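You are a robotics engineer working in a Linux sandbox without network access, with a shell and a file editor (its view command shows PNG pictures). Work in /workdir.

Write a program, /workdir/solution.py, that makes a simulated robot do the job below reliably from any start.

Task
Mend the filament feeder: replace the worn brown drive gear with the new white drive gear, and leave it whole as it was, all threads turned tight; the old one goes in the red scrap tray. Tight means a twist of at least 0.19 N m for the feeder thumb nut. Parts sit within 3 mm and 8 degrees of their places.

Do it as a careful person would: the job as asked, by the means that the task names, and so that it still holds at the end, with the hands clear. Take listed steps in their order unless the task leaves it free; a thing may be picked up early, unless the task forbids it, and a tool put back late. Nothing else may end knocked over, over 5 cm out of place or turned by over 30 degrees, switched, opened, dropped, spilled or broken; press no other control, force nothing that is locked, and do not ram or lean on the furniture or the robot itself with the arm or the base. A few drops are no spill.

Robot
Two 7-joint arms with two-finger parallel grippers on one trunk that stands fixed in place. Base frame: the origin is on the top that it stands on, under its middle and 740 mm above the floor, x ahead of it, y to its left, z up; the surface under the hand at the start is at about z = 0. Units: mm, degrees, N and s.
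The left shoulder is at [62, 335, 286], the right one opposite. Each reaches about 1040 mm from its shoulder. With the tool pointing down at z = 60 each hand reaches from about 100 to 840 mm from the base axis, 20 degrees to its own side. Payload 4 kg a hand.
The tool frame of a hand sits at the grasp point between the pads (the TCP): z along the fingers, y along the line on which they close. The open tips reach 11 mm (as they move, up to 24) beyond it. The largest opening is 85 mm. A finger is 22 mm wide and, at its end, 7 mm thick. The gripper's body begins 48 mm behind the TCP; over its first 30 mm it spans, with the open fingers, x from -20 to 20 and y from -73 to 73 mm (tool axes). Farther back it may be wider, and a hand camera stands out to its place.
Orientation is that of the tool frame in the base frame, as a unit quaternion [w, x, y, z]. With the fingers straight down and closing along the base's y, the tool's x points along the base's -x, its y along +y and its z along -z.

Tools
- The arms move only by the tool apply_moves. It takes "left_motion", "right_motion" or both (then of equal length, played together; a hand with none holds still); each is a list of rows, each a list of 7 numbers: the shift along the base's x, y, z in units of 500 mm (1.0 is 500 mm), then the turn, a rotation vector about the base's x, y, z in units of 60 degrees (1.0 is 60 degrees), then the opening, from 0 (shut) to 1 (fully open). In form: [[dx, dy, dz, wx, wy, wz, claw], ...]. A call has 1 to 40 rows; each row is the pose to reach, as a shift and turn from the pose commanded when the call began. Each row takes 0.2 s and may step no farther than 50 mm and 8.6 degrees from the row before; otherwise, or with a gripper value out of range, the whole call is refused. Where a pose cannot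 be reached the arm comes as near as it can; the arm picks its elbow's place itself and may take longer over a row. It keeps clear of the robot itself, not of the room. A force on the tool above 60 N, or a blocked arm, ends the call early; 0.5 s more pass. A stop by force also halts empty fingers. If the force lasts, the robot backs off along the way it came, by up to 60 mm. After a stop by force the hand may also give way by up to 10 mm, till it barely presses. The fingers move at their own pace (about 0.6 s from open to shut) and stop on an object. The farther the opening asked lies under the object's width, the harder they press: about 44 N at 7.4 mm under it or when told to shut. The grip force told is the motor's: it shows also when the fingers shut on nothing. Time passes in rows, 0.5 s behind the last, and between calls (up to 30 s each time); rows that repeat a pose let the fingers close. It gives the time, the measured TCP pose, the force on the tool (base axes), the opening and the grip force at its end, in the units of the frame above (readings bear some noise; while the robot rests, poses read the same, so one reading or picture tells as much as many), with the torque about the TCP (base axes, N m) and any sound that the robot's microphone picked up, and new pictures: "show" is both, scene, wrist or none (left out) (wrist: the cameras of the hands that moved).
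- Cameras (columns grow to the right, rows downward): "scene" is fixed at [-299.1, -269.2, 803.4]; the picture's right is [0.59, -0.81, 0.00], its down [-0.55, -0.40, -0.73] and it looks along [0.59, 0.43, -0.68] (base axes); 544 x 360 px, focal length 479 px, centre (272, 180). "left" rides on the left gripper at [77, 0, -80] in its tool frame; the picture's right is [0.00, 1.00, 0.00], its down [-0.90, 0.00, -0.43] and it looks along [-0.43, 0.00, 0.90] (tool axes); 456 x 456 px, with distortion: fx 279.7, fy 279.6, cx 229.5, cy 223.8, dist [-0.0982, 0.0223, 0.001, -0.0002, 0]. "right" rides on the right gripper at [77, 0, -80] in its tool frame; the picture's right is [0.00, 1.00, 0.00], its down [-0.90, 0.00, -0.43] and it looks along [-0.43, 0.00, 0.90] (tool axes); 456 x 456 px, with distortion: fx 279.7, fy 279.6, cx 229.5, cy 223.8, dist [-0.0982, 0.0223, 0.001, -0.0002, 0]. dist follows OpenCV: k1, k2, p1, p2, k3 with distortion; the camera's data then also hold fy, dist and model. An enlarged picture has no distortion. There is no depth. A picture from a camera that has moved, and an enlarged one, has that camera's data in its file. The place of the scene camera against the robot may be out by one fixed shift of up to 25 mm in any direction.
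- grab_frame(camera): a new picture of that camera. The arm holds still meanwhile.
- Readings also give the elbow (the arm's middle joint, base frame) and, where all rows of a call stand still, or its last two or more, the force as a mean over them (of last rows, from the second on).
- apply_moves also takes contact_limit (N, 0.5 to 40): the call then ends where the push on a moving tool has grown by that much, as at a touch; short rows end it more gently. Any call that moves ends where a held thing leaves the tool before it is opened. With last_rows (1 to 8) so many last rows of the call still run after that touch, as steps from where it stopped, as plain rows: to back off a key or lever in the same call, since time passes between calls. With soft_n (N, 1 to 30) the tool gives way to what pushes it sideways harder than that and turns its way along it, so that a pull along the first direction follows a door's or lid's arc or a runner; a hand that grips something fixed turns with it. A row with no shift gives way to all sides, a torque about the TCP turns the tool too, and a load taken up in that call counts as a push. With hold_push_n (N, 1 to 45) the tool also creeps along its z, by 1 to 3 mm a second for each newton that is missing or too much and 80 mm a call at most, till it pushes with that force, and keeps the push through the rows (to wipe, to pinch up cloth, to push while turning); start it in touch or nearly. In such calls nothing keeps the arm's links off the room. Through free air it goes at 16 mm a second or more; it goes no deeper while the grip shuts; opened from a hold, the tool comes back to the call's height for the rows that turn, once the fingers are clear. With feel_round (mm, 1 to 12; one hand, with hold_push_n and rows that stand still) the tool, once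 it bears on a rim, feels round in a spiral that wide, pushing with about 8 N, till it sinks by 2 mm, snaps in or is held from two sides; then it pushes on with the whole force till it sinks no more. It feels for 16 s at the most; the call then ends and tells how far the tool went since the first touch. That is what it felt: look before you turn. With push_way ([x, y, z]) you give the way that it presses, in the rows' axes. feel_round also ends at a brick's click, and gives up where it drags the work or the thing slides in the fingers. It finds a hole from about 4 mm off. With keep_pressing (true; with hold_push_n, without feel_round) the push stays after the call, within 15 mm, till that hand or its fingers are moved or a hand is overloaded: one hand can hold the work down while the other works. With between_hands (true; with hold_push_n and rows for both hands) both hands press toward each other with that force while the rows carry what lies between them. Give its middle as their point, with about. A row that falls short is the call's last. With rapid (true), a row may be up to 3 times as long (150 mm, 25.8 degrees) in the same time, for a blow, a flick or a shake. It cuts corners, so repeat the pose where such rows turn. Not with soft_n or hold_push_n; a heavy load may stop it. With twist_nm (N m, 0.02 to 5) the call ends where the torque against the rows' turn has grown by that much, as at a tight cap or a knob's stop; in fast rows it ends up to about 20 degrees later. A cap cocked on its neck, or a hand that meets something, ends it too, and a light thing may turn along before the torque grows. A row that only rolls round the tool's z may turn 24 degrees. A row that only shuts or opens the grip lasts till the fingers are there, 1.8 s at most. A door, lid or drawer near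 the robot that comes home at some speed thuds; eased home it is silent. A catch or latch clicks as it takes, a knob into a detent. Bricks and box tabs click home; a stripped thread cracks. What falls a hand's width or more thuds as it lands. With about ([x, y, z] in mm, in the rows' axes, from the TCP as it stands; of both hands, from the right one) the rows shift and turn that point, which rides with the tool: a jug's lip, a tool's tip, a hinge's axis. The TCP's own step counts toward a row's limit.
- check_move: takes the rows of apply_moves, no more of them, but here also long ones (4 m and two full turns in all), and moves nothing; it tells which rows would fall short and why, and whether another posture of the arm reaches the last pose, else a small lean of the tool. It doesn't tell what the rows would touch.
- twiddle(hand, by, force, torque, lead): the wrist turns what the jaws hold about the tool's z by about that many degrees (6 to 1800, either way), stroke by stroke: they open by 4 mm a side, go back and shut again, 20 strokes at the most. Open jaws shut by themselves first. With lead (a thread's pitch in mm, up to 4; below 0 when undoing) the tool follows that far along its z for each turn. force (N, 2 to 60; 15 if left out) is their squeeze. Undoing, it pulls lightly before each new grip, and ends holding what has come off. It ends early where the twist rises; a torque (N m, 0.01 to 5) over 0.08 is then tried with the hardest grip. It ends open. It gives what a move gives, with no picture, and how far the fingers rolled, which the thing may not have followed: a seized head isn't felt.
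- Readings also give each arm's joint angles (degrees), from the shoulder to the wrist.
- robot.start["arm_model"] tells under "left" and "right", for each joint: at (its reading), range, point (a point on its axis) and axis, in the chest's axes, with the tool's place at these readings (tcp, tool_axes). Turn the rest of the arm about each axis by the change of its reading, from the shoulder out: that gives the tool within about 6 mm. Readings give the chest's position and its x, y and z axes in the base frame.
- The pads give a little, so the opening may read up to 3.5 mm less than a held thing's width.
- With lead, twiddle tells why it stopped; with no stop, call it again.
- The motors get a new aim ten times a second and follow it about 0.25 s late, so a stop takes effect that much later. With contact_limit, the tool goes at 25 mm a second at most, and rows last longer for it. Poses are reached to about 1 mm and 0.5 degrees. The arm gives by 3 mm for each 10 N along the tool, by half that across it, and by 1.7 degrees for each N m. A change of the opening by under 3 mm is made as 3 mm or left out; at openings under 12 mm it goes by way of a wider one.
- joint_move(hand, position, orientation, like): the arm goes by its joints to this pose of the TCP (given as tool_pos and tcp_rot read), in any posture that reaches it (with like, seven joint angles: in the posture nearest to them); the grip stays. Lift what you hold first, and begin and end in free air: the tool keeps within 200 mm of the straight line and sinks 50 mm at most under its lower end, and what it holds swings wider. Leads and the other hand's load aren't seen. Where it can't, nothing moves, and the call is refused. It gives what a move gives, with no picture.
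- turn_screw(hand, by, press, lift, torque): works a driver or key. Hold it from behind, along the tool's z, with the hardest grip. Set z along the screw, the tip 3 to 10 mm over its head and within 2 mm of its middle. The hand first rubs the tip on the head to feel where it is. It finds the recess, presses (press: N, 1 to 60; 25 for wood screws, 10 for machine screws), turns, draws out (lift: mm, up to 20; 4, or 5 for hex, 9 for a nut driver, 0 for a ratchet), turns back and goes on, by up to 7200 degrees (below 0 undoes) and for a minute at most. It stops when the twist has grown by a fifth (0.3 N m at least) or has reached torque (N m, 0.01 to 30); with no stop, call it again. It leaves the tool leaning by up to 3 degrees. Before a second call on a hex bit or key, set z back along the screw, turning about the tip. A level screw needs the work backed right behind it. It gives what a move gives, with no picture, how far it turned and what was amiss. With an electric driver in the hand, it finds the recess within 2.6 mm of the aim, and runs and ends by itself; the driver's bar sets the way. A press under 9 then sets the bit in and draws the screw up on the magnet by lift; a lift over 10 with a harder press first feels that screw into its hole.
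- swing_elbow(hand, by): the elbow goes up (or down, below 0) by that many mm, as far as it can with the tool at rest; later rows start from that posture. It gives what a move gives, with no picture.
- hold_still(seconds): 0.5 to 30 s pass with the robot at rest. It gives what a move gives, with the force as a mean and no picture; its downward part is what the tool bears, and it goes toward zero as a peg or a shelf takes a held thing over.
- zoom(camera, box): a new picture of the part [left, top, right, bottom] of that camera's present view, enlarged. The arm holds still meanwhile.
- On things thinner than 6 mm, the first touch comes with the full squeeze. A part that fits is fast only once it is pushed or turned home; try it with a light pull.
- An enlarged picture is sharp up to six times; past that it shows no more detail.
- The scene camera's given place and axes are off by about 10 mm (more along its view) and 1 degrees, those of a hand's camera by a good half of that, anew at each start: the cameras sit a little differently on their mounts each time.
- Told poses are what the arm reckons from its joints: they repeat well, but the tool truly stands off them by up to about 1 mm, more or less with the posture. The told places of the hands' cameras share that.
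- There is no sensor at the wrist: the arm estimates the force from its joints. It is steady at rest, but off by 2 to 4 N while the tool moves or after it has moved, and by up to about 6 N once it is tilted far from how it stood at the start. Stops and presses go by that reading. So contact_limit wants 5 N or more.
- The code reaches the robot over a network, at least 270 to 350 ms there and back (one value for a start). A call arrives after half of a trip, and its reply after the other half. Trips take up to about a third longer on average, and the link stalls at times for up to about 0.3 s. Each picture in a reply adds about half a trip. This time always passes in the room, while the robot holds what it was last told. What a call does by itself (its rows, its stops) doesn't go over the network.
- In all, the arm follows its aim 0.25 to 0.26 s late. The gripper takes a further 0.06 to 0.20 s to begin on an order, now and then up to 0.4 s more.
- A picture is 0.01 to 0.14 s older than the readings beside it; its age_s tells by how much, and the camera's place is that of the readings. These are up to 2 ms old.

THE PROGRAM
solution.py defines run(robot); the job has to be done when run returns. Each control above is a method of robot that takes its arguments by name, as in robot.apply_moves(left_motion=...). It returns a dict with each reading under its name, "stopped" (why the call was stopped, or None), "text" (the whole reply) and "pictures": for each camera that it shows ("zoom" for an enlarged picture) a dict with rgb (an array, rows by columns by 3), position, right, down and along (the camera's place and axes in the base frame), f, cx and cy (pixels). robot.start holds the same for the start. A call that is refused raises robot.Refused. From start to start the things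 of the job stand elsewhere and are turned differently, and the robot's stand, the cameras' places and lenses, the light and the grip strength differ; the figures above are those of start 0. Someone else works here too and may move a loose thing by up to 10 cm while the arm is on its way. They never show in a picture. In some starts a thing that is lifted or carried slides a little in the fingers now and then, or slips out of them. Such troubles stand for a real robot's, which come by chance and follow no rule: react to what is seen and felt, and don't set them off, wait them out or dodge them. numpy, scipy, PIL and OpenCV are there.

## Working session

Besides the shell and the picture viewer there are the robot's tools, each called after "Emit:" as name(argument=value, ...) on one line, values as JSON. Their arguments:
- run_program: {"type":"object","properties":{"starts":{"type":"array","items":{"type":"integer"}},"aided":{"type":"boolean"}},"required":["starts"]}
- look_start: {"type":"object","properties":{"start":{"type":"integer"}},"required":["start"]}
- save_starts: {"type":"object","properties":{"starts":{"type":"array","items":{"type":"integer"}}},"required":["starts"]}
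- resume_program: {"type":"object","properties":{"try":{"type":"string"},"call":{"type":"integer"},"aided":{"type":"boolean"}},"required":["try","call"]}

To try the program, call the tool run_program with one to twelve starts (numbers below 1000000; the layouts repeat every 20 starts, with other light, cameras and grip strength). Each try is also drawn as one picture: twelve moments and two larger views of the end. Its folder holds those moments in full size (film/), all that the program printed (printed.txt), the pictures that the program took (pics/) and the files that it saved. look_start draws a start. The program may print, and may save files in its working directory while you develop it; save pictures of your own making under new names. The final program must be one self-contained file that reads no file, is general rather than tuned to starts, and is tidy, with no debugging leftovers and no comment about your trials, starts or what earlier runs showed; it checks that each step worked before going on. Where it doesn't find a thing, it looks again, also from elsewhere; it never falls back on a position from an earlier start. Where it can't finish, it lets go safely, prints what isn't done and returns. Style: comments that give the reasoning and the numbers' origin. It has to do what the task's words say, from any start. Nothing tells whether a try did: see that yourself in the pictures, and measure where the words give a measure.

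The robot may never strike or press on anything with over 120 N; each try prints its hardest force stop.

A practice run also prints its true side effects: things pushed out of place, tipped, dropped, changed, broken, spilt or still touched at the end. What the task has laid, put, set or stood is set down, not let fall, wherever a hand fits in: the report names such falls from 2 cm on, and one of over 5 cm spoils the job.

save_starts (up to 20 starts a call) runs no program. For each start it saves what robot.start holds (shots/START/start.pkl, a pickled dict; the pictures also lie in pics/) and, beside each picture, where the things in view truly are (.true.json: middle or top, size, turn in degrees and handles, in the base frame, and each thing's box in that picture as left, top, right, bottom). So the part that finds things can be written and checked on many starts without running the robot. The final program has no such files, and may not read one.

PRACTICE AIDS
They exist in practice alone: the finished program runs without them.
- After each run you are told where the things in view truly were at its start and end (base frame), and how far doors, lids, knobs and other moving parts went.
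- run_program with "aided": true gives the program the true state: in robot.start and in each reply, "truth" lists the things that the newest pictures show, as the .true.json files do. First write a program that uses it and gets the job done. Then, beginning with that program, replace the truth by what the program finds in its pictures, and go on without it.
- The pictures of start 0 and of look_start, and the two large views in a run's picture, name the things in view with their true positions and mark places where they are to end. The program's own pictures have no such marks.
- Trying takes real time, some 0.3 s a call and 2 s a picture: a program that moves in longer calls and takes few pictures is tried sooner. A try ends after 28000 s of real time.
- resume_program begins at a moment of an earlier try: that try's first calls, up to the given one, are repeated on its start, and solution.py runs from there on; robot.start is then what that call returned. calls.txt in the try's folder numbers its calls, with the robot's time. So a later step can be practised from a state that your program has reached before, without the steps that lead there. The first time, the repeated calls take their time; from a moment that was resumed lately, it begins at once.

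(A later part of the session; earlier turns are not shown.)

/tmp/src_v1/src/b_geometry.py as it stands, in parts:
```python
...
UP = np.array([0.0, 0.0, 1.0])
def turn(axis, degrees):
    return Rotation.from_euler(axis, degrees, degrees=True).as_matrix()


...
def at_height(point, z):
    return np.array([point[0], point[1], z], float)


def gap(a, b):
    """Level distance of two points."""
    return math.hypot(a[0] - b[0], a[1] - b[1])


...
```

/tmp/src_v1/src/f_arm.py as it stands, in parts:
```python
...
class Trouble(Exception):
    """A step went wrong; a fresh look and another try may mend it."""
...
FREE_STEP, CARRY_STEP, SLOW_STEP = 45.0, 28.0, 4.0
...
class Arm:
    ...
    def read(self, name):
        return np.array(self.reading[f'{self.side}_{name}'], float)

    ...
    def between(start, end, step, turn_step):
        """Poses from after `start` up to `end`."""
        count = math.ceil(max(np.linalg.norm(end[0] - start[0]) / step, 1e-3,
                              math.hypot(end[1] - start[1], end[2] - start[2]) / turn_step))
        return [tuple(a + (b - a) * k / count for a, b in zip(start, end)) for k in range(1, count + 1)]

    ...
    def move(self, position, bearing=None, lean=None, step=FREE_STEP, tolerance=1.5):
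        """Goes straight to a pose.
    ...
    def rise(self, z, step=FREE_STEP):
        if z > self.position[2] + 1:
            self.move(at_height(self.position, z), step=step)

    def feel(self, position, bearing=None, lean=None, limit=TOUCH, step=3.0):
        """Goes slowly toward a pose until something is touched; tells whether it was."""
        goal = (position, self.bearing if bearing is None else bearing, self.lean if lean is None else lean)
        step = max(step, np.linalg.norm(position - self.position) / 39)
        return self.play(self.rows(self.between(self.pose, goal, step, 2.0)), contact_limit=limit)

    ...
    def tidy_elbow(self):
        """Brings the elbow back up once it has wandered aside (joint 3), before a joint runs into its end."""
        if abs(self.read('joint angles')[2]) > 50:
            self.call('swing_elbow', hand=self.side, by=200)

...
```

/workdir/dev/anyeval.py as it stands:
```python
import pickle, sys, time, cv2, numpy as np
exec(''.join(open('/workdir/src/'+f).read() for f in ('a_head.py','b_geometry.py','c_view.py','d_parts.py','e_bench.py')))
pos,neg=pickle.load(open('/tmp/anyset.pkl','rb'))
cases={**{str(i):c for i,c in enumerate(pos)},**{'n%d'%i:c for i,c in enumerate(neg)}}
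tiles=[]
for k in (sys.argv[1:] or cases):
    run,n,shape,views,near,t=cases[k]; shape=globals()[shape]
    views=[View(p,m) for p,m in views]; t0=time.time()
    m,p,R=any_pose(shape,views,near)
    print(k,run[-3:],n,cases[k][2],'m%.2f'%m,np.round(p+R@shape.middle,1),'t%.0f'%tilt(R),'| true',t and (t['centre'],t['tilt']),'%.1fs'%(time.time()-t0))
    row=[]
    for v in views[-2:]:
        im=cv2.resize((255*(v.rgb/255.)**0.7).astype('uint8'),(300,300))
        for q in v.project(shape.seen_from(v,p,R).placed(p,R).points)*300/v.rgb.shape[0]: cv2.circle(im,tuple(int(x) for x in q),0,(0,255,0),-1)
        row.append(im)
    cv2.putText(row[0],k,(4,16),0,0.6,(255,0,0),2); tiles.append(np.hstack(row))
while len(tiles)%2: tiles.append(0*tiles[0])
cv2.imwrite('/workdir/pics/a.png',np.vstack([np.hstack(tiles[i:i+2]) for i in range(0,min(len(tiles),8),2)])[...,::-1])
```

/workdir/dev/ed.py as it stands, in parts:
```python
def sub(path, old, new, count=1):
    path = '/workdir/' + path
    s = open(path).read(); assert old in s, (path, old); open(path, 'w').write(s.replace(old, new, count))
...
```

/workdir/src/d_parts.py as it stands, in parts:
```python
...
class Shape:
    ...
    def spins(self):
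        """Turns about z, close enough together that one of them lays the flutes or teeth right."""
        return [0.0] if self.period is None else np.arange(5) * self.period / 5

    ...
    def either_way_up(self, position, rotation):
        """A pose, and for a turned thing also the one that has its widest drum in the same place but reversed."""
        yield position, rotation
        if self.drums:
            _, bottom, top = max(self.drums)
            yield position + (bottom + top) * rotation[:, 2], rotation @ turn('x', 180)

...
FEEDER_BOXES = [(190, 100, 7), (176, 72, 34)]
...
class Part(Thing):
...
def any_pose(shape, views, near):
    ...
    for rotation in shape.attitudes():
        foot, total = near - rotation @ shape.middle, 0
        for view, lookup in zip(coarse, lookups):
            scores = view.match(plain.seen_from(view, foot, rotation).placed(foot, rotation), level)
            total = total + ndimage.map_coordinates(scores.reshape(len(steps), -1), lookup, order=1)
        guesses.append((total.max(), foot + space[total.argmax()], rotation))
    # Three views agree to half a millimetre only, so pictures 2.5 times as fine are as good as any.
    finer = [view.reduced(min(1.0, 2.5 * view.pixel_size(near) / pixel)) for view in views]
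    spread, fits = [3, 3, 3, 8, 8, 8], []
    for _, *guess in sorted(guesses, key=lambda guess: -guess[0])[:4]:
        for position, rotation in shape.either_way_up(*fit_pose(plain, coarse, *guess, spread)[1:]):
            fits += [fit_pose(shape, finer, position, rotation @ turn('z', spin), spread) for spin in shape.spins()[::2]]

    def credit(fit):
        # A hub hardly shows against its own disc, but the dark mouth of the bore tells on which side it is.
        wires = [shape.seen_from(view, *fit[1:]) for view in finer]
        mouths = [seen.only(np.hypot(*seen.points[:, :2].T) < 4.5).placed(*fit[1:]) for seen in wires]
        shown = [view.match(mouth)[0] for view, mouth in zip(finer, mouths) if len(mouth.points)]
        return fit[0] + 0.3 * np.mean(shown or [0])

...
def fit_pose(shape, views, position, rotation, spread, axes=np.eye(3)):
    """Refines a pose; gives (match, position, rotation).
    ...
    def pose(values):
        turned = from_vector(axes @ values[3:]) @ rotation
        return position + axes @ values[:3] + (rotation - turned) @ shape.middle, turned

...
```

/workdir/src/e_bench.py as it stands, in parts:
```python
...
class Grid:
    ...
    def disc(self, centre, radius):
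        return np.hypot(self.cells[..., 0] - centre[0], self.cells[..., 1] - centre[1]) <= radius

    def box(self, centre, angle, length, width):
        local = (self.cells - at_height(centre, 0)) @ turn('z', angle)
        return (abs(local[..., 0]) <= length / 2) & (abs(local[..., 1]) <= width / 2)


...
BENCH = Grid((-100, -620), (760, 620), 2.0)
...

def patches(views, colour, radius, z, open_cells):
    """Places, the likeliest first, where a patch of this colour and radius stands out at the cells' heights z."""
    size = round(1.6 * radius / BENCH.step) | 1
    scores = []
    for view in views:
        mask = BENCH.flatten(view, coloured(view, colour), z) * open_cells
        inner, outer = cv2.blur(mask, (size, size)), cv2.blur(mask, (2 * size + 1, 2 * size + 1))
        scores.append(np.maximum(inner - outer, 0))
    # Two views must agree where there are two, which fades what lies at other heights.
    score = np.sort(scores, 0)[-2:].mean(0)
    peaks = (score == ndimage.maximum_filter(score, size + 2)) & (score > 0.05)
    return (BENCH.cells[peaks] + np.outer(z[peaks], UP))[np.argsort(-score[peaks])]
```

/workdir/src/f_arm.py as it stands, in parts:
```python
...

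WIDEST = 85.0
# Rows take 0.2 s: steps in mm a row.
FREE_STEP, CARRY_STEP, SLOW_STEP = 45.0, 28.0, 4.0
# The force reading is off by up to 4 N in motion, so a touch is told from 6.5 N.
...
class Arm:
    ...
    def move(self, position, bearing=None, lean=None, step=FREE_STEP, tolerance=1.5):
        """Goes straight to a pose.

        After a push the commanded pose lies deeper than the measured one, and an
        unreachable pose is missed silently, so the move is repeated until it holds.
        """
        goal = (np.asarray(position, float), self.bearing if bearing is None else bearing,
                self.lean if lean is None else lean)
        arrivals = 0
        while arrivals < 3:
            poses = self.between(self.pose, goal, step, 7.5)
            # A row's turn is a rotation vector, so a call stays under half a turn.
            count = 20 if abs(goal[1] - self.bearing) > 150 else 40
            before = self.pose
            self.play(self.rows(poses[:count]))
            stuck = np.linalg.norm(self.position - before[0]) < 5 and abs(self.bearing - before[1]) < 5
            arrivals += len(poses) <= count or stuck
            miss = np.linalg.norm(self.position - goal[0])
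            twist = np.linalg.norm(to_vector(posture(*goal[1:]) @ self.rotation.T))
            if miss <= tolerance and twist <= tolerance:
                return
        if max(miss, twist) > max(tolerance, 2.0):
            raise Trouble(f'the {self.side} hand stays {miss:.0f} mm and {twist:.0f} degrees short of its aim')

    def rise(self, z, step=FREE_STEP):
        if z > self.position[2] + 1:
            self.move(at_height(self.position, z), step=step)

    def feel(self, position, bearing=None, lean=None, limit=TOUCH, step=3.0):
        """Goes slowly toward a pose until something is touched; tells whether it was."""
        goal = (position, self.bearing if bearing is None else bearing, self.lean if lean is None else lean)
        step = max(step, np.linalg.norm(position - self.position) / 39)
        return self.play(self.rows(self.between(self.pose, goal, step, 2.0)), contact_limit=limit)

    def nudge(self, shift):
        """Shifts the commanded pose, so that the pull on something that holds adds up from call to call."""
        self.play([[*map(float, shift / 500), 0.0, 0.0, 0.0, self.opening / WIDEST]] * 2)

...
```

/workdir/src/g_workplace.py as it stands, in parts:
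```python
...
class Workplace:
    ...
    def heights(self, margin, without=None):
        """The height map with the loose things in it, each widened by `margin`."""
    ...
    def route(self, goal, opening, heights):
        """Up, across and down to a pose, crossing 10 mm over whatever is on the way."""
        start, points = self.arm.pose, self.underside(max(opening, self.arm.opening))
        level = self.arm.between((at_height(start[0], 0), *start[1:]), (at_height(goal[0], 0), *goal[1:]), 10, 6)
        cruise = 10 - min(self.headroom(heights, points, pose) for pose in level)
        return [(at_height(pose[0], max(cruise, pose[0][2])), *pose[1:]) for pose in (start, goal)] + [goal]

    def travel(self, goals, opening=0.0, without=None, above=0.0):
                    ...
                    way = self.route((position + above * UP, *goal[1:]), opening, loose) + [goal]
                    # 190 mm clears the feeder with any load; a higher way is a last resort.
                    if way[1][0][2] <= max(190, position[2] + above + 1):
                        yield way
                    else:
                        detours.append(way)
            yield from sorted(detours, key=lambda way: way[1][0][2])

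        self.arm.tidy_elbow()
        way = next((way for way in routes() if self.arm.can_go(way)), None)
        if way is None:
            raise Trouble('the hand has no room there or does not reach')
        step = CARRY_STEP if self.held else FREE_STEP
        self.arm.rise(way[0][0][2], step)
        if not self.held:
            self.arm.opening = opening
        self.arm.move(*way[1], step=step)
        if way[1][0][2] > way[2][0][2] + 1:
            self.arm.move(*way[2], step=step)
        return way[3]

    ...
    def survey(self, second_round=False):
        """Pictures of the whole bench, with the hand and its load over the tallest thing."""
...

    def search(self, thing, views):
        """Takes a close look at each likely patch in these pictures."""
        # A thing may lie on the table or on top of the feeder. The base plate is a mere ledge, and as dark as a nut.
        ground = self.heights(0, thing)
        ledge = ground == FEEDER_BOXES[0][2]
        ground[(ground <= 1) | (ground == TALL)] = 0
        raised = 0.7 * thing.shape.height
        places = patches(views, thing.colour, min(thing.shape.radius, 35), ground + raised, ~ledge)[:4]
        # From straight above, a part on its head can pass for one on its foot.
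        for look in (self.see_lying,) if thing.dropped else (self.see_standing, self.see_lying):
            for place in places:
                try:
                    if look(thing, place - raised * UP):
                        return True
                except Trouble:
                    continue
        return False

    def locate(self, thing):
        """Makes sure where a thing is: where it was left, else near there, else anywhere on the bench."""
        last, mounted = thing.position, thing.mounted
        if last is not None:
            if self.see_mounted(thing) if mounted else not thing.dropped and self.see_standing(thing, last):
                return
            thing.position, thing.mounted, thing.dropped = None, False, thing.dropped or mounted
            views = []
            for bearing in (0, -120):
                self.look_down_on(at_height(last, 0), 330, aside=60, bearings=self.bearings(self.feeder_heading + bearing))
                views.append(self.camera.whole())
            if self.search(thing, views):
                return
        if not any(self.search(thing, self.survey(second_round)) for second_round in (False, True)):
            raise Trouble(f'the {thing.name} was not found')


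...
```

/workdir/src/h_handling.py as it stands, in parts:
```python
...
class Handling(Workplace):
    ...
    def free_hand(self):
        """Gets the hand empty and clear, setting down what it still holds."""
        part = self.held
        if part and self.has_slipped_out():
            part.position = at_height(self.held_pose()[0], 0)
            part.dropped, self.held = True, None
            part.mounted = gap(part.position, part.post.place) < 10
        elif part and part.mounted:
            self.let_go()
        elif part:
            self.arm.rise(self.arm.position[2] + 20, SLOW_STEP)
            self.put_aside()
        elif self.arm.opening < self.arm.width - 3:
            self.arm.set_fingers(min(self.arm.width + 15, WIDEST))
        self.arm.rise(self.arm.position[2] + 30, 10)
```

View /workdir/pics/a.png

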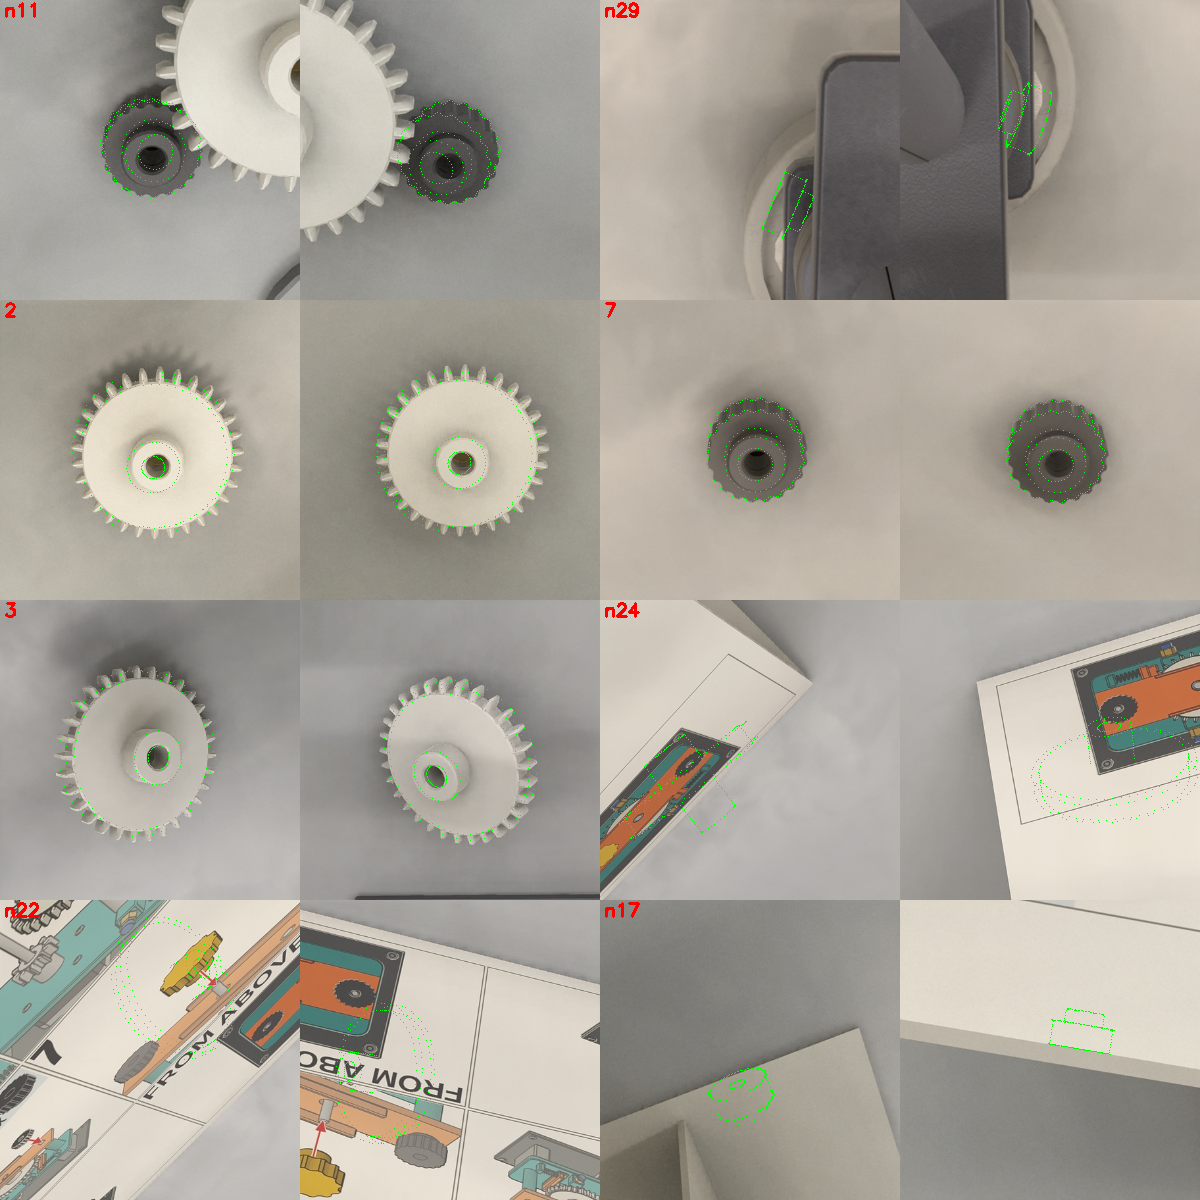

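```bash
cd /workdir; cat > /tmp/p5.py <<'E'
exec(open('/workdir/dev/ed.py').read())
D,F,G,H,I='src/d_parts.py','src/f_arm.py','src/g_workplace.py','src/h_handling.py','src/i_job.py'
between(D, "    spread, fits = [3, 3, 3, 8, 8, 8], []", "    def credit(fit):", '''    # Lying flat, the first attitude, is so common that it is always followed up, and held to.
    guesses, fits = guesses[:1] + sorted(guesses[1:], key=lambda guess: -guess[0])[:3], []
    for (_, *guess), tipping in zip(guesses, (0.01, 8, 8, 8)):
        spread = [3, 3, 3, tipping, tipping, 8]
        for position, rotation in shape.either_way_up(*fit_pose(plain, coarse, *guess, spread)[1:]):
            fits += [fit_pose(shape, finer, position, rotation @ turn('z', spin), spread) for spin in shape.spins()[::2]]

''')
sub(F, '''

WIDEST = 85.0''', '''

class OutOfReach(Trouble):
    """The arm fell short of a pose."""


WIDEST = 85.0''')
sub(F, "raise Trouble(f'the {self.side} hand stays", "raise OutOfReach(f'the {self.side} hand stays")
between(F, "    def rise(self", "    def feel(", '''    def rise(self, z, step=FREE_STEP):
        """Goes up to a height; straight up as far as the arm's reach allows."""
        try:
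            if z > self.position[2] + 1:
                self.move(at_height(self.position, z), step=step)
        except OutOfReach:
            # Low down it is a lean that ends the reach. Higher up, over all but the leaflet, the hand may also
            # come in to between 300 and 520 mm from the arm's foot, where it reaches every height.
            span = gap(self.position, self.foot)
            share = np.clip(span, 300, 520) / span if self.position[2] > 150 else 1.0
            self.move(at_height(self.foot + share * (self.position - self.foot), z), lean=0.0, step=step)

''')
sub(G, """        self.arm.tidy_elbow()
        way = next(""", """        step = CARRY_STEP if self.held else FREE_STEP
        if abs(self.arm.lean) > 20:
            # Leaning far over, the arm has little reach to spare.
            upright = self.route((self.arm.position + 30 * UP, self.arm.bearing, 0.0), opening, loose)[1]
            self.arm.rise(upright[0][2], step)
            self.arm.move(self.arm.position, lean=0.0, step=step)
        self.arm.tidy_elbow()
        way = next(""")
sub(G, """            raise Trouble('the hand has no room there or does not reach')
        step = CARRY_STEP if self.held else FREE_STEP
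""", """            raise Trouble('the hand has no room there or does not reach')
""")
between(G, "    def search(self, thing, views):", "        # From straight above, a part", '''    def search(self, thing, views, near=None):
        """Takes a close look at each likely patch in these pictures; a patch `near` a place is likelier."""
        # A thing may lie on the table or on top of the feeder, but not on the leaflet or the robot.
        # The feeder's base plate is a mere ledge, and as dark as a nut.
        length, width, ledge = FEEDER_BOXES[0]
        feeder = BENCH.box(self.feeder_place, self.feeder_heading, length, width)
        ground = self.heights(0, thing) * feeder
        weights = np.where(feeder, ground > ledge, self.fixed < 60).astype(np.float32)
        for other in self.things:
            if other is not thing and other.colour == thing.colour and other.position is not None:
                weights[BENCH.disc(other.middle, other.shape.radius + 4)] = 0
        if near is not None:
            weights *= np.where(BENCH.disc(near, 130), 1.0, 0.6)
        raised = 0.7 * thing.shape.height
        places = patches(views, thing.colour, min(thing.shape.radius, 35), ground + raised, weights)[:4]
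''')
sub(G, "            if self.search(thing, views):\n                return\n        if not any(self.search(thing, self.survey(second_round))", "            if self.search(thing, views, last):\n                return\n        if not any(self.search(thing, self.survey(second_round), last)")
sub('src/e_bench.py', "z, open_cells):", "z, weights):")
sub('src/e_bench.py', "* open_cells", "* weights")
sub(H, "self.arm.rise(self.arm.position[2] + 30, 10)", "self.arm.rise(min(self.arm.position[2] + 30, 170), 10)")
E
python3 /tmp/p5.py; python3 dev/anyeval.py n11 2 7 3 0 6 n4 n8 n9
```

```text
n11 120 830 NUT m0.50 [262.6  21.6   7.2] t180 | true None 5.6s
2 123 103 GEAR m0.46 [399.1 231.5  15.3] t2 | true ([400.0, 230.0, 16.0], 0) 1.6s
7 127 309 NUT m0.47 [231.7 289.    6.9] t180 | true ([232.0, 288.0, 7.0], 180) 6.0s
3 126 108 GEAR m0.48 [113.   98.9  17.7] t32 | true ([112.0, 99.0, 18.0], 32) 1.7s
0 120 135 GEAR m0.53 [271.   -3.8  18.8] t32 | true ([271.0, -3.0, 18.0], 32) 1.6s
6 127 230 WHEEL m0.65 [113.1   5.4   9.8] t179 | true ([113.0, 4.0, 10.0], 180) 3.0s
n4 120 353 NUT m0.10 [149.7  95.8  15.5] t83 | true None 5.9s
n8 120 451 NUT m0.24 [194.9  92.9  15.7] t74 | true None 6.3s
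n9 120 538 NUT m0.11 [286.  -25.5   5.1] t180 | true None 6.6s
```

```bash
cd /workdir; ls; ls dev; wc -l src/*.py; cat dev/build.sh
```

```text
__pycache__
dev
pics
runs
shots
solution.py
src
start0
anyeval.py
anyset.py
base.py
build.sh
c1.py
c2.py
chaos.py
e1.py
e10.py
e11.py
e12.py
e13.py
e2.py
e3.py
e4.py
e5.py
e6.py
e7.py
e8.py
e9.py
ed.py
lib.py
m1.py
m2.py
m3.py
m4.py
m5.py
maps.py
mont.py
mount0.npy
resume.py
t1.py
t2.py
t3.py
t4.py
t5.py
t6.py
t7.py
wrap.py
x1.py
    8 src/a_head.py
   98 src/b_geometry.py
  134 src/c_view.py
  237 src/d_parts.py
  113 src/e_bench.py
  220 src/f_arm.py
  374 src/g_workplace.py
  233 src/h_handling.py
  281 src/i_job.py
 1698 total
#!/bin/bash
# build.sh            -> final file;  build.sh dbg [extra.py] -> with logging
cd /workdir
cat src/*.py > solution.py
if [ "$1" = dbg ]; then cat $2 dev/wrap.py >> solution.py; fi
python3 -m py_compile solution.py && wc -l solution.py
```

```bash
cd /workdir; cat src/a_head.py src/b_geometry.py src/c_view.py src/d_parts.py
```

```text
import math

import cv2
import numpy as np
from scipy import ndimage
from scipy.optimize import least_squares
from scipy.spatial.transform import Rotation



# ---------------------------------------------------------------------------
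# Geometry (mm and degrees throughout)
# ---------------------------------------------------------------------------

UP = np.array([0.0, 0.0, 1.0])


def turn(axis, degrees):
    return Rotation.from_euler(axis, degrees, degrees=True).as_matrix()


def from_vector(degrees):
    return Rotation.from_rotvec(degrees, degrees=True).as_matrix()


def to_vector(rotation):
    return Rotation.from_matrix(rotation).as_rotvec(degrees=True)


def wrap(angle, period=360.0):
    return (angle + period / 2) % period - period / 2


def heading(vector):
    return math.degrees(math.atan2(vector[1], vector[0]))


def tilt(rotation):
    """How far a thing's z axis leans from the upright."""
    return math.degrees(math.acos(np.clip(rotation[2, 2], -1, 1)))


def at_height(point, z):
    return np.array([point[0], point[1], z], float)


def gap(a, b):
    """Level distance of two points."""
    return math.hypot(a[0] - b[0], a[1] - b[1])


def around(reach, step):
    """Evenly spaced values from -reach to reach, zero among them."""
    count = math.ceil(reach / step)
    return np.arange(-count, count + 1) * step


def lattice(xs, ys, zs):
    """All combinations, as rows of x, y, z."""
    return np.stack(np.meshgrid(xs, ys, zs, indexing='ij'), -1).reshape(-1, 3).astype(float)


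class Edges:
    """A wire model: points on a thing's edges, each with its edge's direction."""

    def __init__(self, points, tangents):
        self.points, self.tangents = np.asarray(points, float), np.asarray(tangents, float)

    def __add__(self, other):
        return Edges(np.vstack([self.points, other.points]), np.vstack([self.tangents, other.tangents]))

    def placed(self, position, rotation=np.eye(3)):
        return Edges(self.points @ rotation.T + position, self.tangents @ rotation.T)

    def repeated(self, count):
        """With copies of itself evenly round the z axis."""
        return joined([self.placed(0, turn('z', 360 * k / count)) for k in range(count)])

    def only(self, keep):
        return Edges(self.points[keep], self.tangents[keep])


def joined(models):
    return sum(models[1:], models[0])


def ring(radius, z, x=0.0, count=32, flutes=0, depth=0.0):
    """A level circle, or with `flutes` a wave of that many crests that swings by `depth` about it."""
    a = np.arange(count) * 2 * math.pi / count
    outward, onward = np.c_[np.cos(a), np.sin(a), 0 * a], np.c_[-np.sin(a), np.cos(a), 0 * a]
    radii = (radius + depth * np.cos(flutes * a))[:, None]
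    tangents = radii * onward - (depth * flutes * np.sin(flutes * a))[:, None] * outward
    return Edges(radii * outward + [x, 0, z], tangents / np.linalg.norm(tangents, axis=1, keepdims=True))


def line(start, end, spacing=3.0):
    start, end = np.array(start, float), np.array(end, float)
    length = np.linalg.norm(end - start)
    count = max(1, round(length / spacing))
    share = (np.arange(count) + 0.5) / count
    return Edges(start + share[:, None] * (end - start), np.tile((end - start) / length, (count, 1)))


def frame(length, width, z):
    x, y = length / 2, width / 2
    return (line((-x, y, z), (x, y, z)) + line((x, -y, z), (x, y, z))).repeated(2)


# ---------------------------------------------------------------------------
# Pictures
# ---------------------------------------------------------------------------

def sample(image, pixels):
    """Bilinear values at pixel places [..., 2]; zero outside the picture."""
    flat = pixels.reshape(-1, 2).astype(np.float32)
    count = len(flat)
    flat = np.vstack([flat, np.zeros((-count % 1024, 2), np.float32)]).reshape(-1, 1024, 2)
    values = cv2.remap(image, flat, None, cv2.INTER_LINEAR)
    return values.reshape(-1, *image.shape[2:])[:count].reshape(*pixels.shape[:-1], *image.shape[2:])


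class View:
    """A hand camera's picture, with the camera's true place.

    `mount` is the camera's error on its mount, in its own axes: a shift in mm
    and a rotation vector in degrees.
    """

    def __init__(self, picture, mount):
        self.picture = picture
        self.rgb = np.ascontiguousarray(picture['rgb'])
        self.told_axes = np.column_stack([picture['right'], picture['down'], picture['along']])
        self.focal = np.array([picture['f'], picture.get('fy', picture['f'])])
        # The camera data count from a pixel's corner, arrays from its middle.
        self.centre = np.array([picture['cx'], picture['cy']]) - 0.5
        self.lens = picture.get('dist')
        self._tensor = None
        self.remount(mount)

    def remount(self, mount):
        self.mount = mount
        self.axes = self.told_axes @ from_vector(mount[3:6])
        self.position = np.asarray(self.picture['position']) + self.told_axes @ mount[:3]

    def reduced(self, scale):
        """This view with fewer pixels."""
        rgb = cv2.resize(self.rgb, None, fx=scale, fy=scale, interpolation=cv2.INTER_AREA)
        lengths = {key: scale * self.picture[key] for key in ('f', 'fy', 'cx', 'cy') if key in self.picture}
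        return View(dict(self.picture, rgb=rgb, **lengths), self.mount)

    def project(self, points):
        local = (np.asarray(points, float) - self.position) @ self.axes
        flat = local[..., :2] / np.maximum(local[..., 2:], 1.0)
        if self.lens is not None:
            k1, k2, p1, p2, k3 = self.lens
            x, y = flat[..., 0], flat[..., 1]
            r2 = np.minimum(x * x + y * y, 4.0)
            radial = 1 + r2 * (k1 + r2 * (k2 + r2 * k3))
            flat = np.stack([x * radial + 2 * p1 * x * y + p2 * (r2 + 2 * x * x),
                             y * radial + p1 * (r2 + 2 * y * y) + 2 * p2 * x * y], -1)
        return flat * self.focal + self.centre

    def inside(self, pixels, margin=2):
        rows, columns = self.rgb.shape[:2]
        return ((pixels >= margin) & (pixels <= [columns - 1 - margin, rows - 1 - margin])).all(-1)

    def pixel_size(self, point):
        """mm that one pixel spans at this point."""
        return float((np.asarray(point) - self.position) @ self.axes[:, 2]) / self.focal[0]

    def trace(self, edges):
        """Where a wire model lies in the picture, and its normals there."""
        pixels = self.project(edges.points)
        along = self.project(edges.points + 0.1 * edges.tangents) - pixels
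        along /= np.linalg.norm(along, axis=1, keepdims=True) + 1e-9
        return pixels, np.c_[-along[:, 1], along[:, 0]]

    def gradients(self):
        """Each colour's slope to the right and downward, in grey levels a pixel."""
        # The root evens out the contrast of black and of white parts.
        image = cv2.GaussianBlur(16 * np.sqrt(self.rgb.astype(np.float32) + 8), (0, 0), 0.8)
        return cv2.Sobel(image, cv2.CV_32F, 1, 0, scale=1 / 8), cv2.Sobel(image, cv2.CV_32F, 0, 1, scale=1 / 8)

    def edge_strength(self, pixels, normals):
        """The colour slope across `normals` less the slope along them."""
        if self._tensor is None:
            dx, dy = self.gradients()
            self._tensor = np.dstack([(dx * dx).mean(2), (dx * dy).mean(2), (dy * dy).mean(2)])
        xx, xy, yy = np.moveaxis(sample(self._tensor, pixels), -1, 0)
        nx, ny = normals[..., 0], normals[..., 1]
        across = np.maximum(xx * nx * nx + 2 * xy * nx * ny + yy * ny * ny, 0)
        return np.maximum(np.sqrt(across) - np.sqrt(np.maximum(xx + yy - across, 0)), 0)

    def match(self, edges, shifts=np.zeros((1, 3))):
        """How well a wire model lies on edges, from 0 to 1, at each of these shifts."""
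        _, normals = self.trace(edges)
        scores = []
        for part in np.array_split(shifts, 1 + len(shifts) // 2000):
            strength = self.edge_strength(self.project(edges.points + part[:, None]), normals)
            # Saturation keeps a few strong edges from outvoting a whole faint outline.
            scores.append((strength / (strength + 4.0)).mean(1))
        return np.concatenate(scores)

    def search(self, edges, reach):
        """The level shift, within `reach` mm, that lays a wire model best on the picture."""
        step = 1.4 * self.pixel_size(edges.points.mean(0))
        shifts = lattice(around(reach, step), around(reach, step), [0])
        return shifts[self.match(edges, shifts).argmax()]

    def nearest_edges(self, edges, window):
        """For each model point the edge within `window` pixels: place, normal and weight."""
        pixels, normals = self.trace(edges)
        offsets = np.arange(-window, window + 0.01, 0.25)
        strength = self.edge_strength(pixels[:, None] + offsets[:, None] * normals[:, None], normals[:, None])
        strength = ndimage.gaussian_filter1d(strength, 1.5, axis=1, mode='nearest')
        best = strength.argmax(1)
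        peak = strength[np.arange(len(best)), best]
        found = (best > 0) & (best < len(offsets) - 1) & self.inside(pixels)
        return pixels + offsets[best, None] * normals, normals, found * peak / (peak + 4.0)


def fit_edges(model, start, spread, windows=(4, 3, 2, 2)):
    """Least-squares fit of wire models to pictures.

    `model(values)` gives a list of (view, edges). `spread` says how far each
    value is likely to lie from `start`; it only holds those values that the
    pictures leave open.
    """
    start = np.array(start, float)
    values = start.copy()
    for window in windows:
        targets = [view.nearest_edges(edges, window) for view, edges in model(values)]

        def misses(trial):
            parts = [weight * ((view.project(edges.points) - place) * normal).sum(1)
                     for (view, edges), (place, normal, weight) in zip(model(trial), targets)]
            return np.concatenate(parts + [(trial - start) / spread])

        values = least_squares(misses, values, loss='soft_l1', f_scale=0.4, max_nfev=12).x
    return values


# ---------------------------------------------------------------------------
# The things of the job. Sizes were measured in enlarged hand-camera pictures;
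# each thing's z runs up from its foot.
# ---------------------------------------------------------------------------

class Shape:
    """What a thing looks like.

    A turned thing is made of `drums` (radius, bottom, top), which hide its
    farther edges; its flutes or teeth repeat every `period` degrees. An oblong
    thing is made of `boxes` (length, width, top), the largest first. `in_hand` is
    how well the wires match at least when they lie right on the part in the fingers.
    """

    def __init__(self, wires, height, drums=(), period=None, boxes=(), in_hand=0.5):
        self.wires, self.height, self.drums, self.period, self.boxes = wires, height, drums, period, boxes
        self.in_hand = in_hand
        self.middle = np.array([0, 0, height / 2])
        self.radius = float(np.hypot(*wires.points[:, :2].T).max())

    def spins(self):
        """Turns about z, close enough together that one of them lays the flutes or teeth right."""
        return [0.0] if self.period is None else np.arange(5) * self.period / 5

    def attitudes(self):
        """Rotations that cover all the ways in which the thing may come to lie."""
        if self.boxes:
            return [turn('z', yaw) @ turn('y', pitch) @ turn('x', roll)
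                    for yaw in range(0, 180, 5) for pitch in (0, -15, 15) for roll in (0, -25, 25)]
        return [turn('z', yaw) @ turn('y', tipped) for tipped in range(0, 181, 15)
                for yaw in np.linspace(0, 360, 1 + int(23 * math.sin(math.radians(tipped))), endpoint=False)]

    def blurred(self):
        """The thing as a coarse picture shows it: flutes and teeth melt into plain rims."""
        if self.boxes:
            return self
        widest = max(self.drums)[0]
        rims = [ring((radius + self.radius) / 2 if radius == widest else radius + 0.3, z, count=24)
                for radius, bottom, top in self.drums for z in (bottom, top)]
        return Shape(joined(rims), self.height, self.drums)

    def either_way_up(self, position, rotation):
        """A pose, and for a turned thing also the one that has its widest drum in the same place but reversed."""
        yield position, rotation
        if self.drums:
            _, bottom, top = max(self.drums)
            yield position + (bottom + top) * rotation[:, 2], rotation @ turn('x', 180)

    def bulk(self):
        """Points that span the thing."""
        if self.boxes:
            length, width, _ = self.boxes[0]
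            return lattice(around(length / 2, length / 24), around(width / 2, width / 8), [0, self.height])
        return np.vstack([self.wires.points[::3]] + [ring(radius, bottom).points for radius, bottom, _ in self.drums])

    def seen_from(self, view, position, rotation):
        """The edges, in the thing's own axes, that this view can see."""
        eye = (view.position - position) @ rotation
        wires = self.wires
        if math.hypot(*eye[:2]) > abs(eye[2]):
            # From the side, the drums' outlines count as well.
            for radius, bottom, top in self.drums:
                side = line((0, radius + 0.3, bottom), (0, radius + 0.3, top), 1.0).repeated(2)
                wires += side.placed(0, turn('z', heading(eye)))
        start, ray = wires.points, eye - wires.points
        a = (ray[:, :2] ** 2).sum(1) + 1e-9
        b = (ray[:, :2] * start[:, :2]).sum(1) / a
        hidden = np.zeros(len(start), bool)
        for radius, bottom, top in self.drums:
            # The stretches of each sight line inside the drum's wall and between its faces.
            half = np.sqrt(np.maximum(b * b - ((start[:, :2] ** 2).sum(1) - radius ** 2) / a, 0))
            faces = (np.array([[bottom + 0.2], [top - 0.2]]) - start[:, 2]) / (ray[:, 2] + 1e-9)
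            hidden |= np.maximum(np.maximum(-b - half, faces.min(0)), 0) < np.minimum(-b + half, faces.max(0))
        return wires.only(~hidden & view.inside(view.project(start @ rotation.T + position)))


def fluted(radius, depth, flutes, *heights):
    return joined([ring(radius, z, count=6 * flutes, flutes=flutes, depth=depth) for z in heights])


WHEEL = Shape(fluted(15.2, 0.8, 12, 10, 19) + ring(8, 0) + ring(3.1, 0, count=16) + ring(3.1, 19, count=16),
              19, [(7.7, 0, 10), (14.2, 10, 19)], 30)
NUT = Shape(fluted(12.0, 0.4, 20, 5, 14) + ring(3.2, 14, count=48) + ring(4.2, 0) + ring(7.2, 0)
            + ring(7.5, 5),
            14, [(7.2, 0, 5), (11.4, 5, 14)], 18)
BEARING = Shape(joined([ring(9.3, z, count=48) for z in (0.6, 6.4)] + [ring(r, z) for r in (4.55, 5.5) for z in (0, 7)])
                + ring(11, 0.5), 7, [(10.6, 0.5, 6.4)])
TOOTH = joined([line((28.5, 1.3 * side, z), (31.5, 0.7 * side, z)) for side in (1, -1) for z in (14.7, 21.5)])
GEAR = Shape(TOOTH.repeated(30) + ring(4.1, 32, count=48) + ring(9.4, 32, count=48) + ring(27.2, 22.2, count=60)
             + ring(4.1, 0) + ring(8, 0) + ring(27.2, 14, count=60),
             32, [(7.7, 0, 14), (27, 14, 22.2), (9.1, 22.2, 32)], 12, in_hand=0.33)
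# Rails hide the middle of the cover's long edges.
COVER_RIM = frame(168, 40, 5)
COVER_RIM = COVER_RIM.only(abs(COVER_RIM.points[:, 0]) > 47)
COVER = Shape(COVER_RIM + (ring(4.4, 5, 20, 20) + ring(3.7, 5, 72, 16)).repeated(2), 12,
              boxes=[(168, 40, 5), (88, 40, 12)])
TRAY = Shape(frame(120, 100, 28), 28, boxes=[(120, 100, 28)])
TRAY_FLOOR = 4.0

# The feeder's own axes: x along the cover, toward the wheel, from under the cover's middle.
WHEEL_TOP = ring(15.2, 103, 20, 40)
FEEDER_END = (COVER_RIM.only(COVER_RIM.points[:, 0] > 0).placed([0, 0, 74])
              + ring(12, 93, 72) + ring(3.2, 93, 72, 20))
FEEDER_PIECES = [WHEEL_TOP, FEEDER_END, FEEDER_END.placed(0, turn('z', 180))]
CLOSED_FEEDER = joined(FEEDER_PIECES) + ring(4.4, 79, -20, 24)
# Its fixed parts, as boxes (length, width, top) and as posts (x, radius, top).
FEEDER_BOXES = [(190, 100, 7), (176, 72, 34)]
FEEDER_POSTS = [(-20, 4, 78), (20, 12, 57), (20, 3, 98), (72, 7, 74), (-72, 7, 74), (72, 3, 86), (-72, 3, 86)]


class Thing:
    """A loose thing, and where it was last known to be."""

    def __init__(self, name, shape, colour):
        self.name, self.shape, self.colour = name, shape, colour
        self.position, self.rotation = None, np.eye(3)
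        self.mounted = False  # on its shaft or stud
        self.dropped = False  # it left the fingers, so it may lie any way up

    @property
    def middle(self):
        return self.position + self.rotation @ self.shape.middle

    @property
    def tipped(self):
        return tilt(self.rotation) > 5

    def bulk(self):
        return self.shape.bulk() @ self.rotation.T + self.position


class Post:
    """A shaft or stud at `station` along the feeder, which ends at the height `top`.

    The arm's and the camera's errors change with the posture, but they repeat. So
    the post's `place` is noted anew when a part is gripped on it, along with the
    hand's `bearing`, and parts go back on at that place and bearing.
    """

    def __init__(self, station, top):
        self.station, self.top = station, top
        self.place, self.bearing = None, None


class Part(Thing):
    """A part of the feeder.

    A light push takes its foot down its `post` to `rest`; it is home at `seat`.
    It is gripped across `width`, with the fingertips `tips` over its foot.
    """

    def __init__(self, name, shape, colour, post, rest, seat, width, tips):
        super().__init__(name, shape, colour)
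        self.post, self.rest, self.seat = post, rest, seat
        self.width, self.tips = width, tips

    @property
    def span(self):
        """The width that the fingers take: a turned part that has tipped over is gripped by its widest rim."""
        return 2 * self.shape.radius if self.tipped and self.shape.drums else self.width


def best_pose(shape, view, position, rotations, shifts):
    """Of these rotations about the thing's middle, and these shifts, the pose that matches best."""
    middle = position + rotations[0] @ shape.middle
    best = (-1.0, position, rotations[0])
    for rotation in rotations:
        foot = middle - rotation @ shape.middle
        wires = shape.seen_from(view, foot, rotation)
        if len(wires.points) >= 20:
            scores = view.match(wires.placed(foot, rotation), shifts)
            if scores.max() > best[0]:
                best = (float(scores.max()), foot + shifts[scores.argmax()], rotation)
    return best


def any_pose(shape, views, near):
    """The pose of a thing that lies any way up within some 20 mm of a point; gives (match, position, rotation).

    Each attitude is first tried in coarse pictures, where the thing is 24 pixels across.
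    """
    plain, pixel = shape.blurred(), min(shape.radius, 40) / 12
    coarse = [view.reduced(min(1.0, view.pixel_size(near) / pixel)) for view in views]
    steps = around(20, pixel)
    level, space = lattice(steps, steps, [0]), lattice(steps, steps, around(24, 1.5 * pixel))
    # To a view, a shift upward looks like a level shift away from the camera, so one level search serves all heights.
    sights = [near - view.position for view in coarse]
    lookups = [((space - np.outer(space[:, 2] / sight[2], sight))[:, :2] - steps[0]).T / pixel for sight in sights]
    guesses = []
    for rotation in shape.attitudes():
        foot, total = near - rotation @ shape.middle, 0
        for view, lookup in zip(coarse, lookups):
            scores = view.match(plain.seen_from(view, foot, rotation).placed(foot, rotation), level)
            total = total + ndimage.map_coordinates(scores.reshape(len(steps), -1), lookup, order=1)
        guesses.append((total.max(), foot + space[total.argmax()], rotation))
    # Three views agree to half a millimetre only, so pictures 2.5 times as fine are as good as any.
    finer = [view.reduced(min(1.0, 2.5 * view.pixel_size(near) / pixel)) for view in views]
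    # Lying flat, the first attitude, is so common that it is always followed up, and held to.
    guesses, fits = guesses[:1] + sorted(guesses[1:], key=lambda guess: -guess[0])[:3], []
    for (_, *guess), tipping in zip(guesses, (0.01, 8, 8, 8)):
        spread = [3, 3, 3, tipping, tipping, 8]
        for position, rotation in shape.either_way_up(*fit_pose(plain, coarse, *guess, spread)[1:]):
            fits += [fit_pose(shape, finer, position, rotation @ turn('z', spin), spread) for spin in shape.spins()[::2]]

    def credit(fit):
        # A hub hardly shows against its own disc, but the dark mouth of the bore tells on which side it is.
        wires = [shape.seen_from(view, *fit[1:]) for view in finer]
        mouths = [seen.only(np.hypot(*seen.points[:, :2].T) < 4.5).placed(*fit[1:]) for seen in wires]
        shown = [view.match(mouth)[0] for view, mouth in zip(finer, mouths) if len(mouth.points)]
        return fit[0] + 0.3 * np.mean(shown or [0])

    # Nothing lies under the table's top.
    fits = [fit for fit in fits if (shape.bulk() @ fit[2].T + fit[1])[:, 2].min() > -3]
    return max(fits, key=credit, default=(0.0, near, np.eye(3)))


def fit_pose(shape, views, position, rotation, spread, axes=np.eye(3)):
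    """Refines a pose; gives (match, position, rotation).

    `spread` is how far it may shift along, and turn about, each of `axes`.
    """
    wires = [shape.seen_from(view, position, rotation) for view in views]
    if min(len(seen.points) for seen in wires) < 20:
        return 0.0, position, rotation

    def pose(values):
        turned = from_vector(axes @ values[3:]) @ rotation
        return position + axes @ values[:3] + (rotation - turned) @ shape.middle, turned

    def model(values):
        placing = pose(values)
        return [(view, seen.placed(*placing)) for view, seen in zip(views, wires)]

    values = fit_edges(model, np.zeros(6), np.array(spread, float))
    return (float(np.median([view.match(edges)[0] for view, edges in model(values)])), *pose(values))
```

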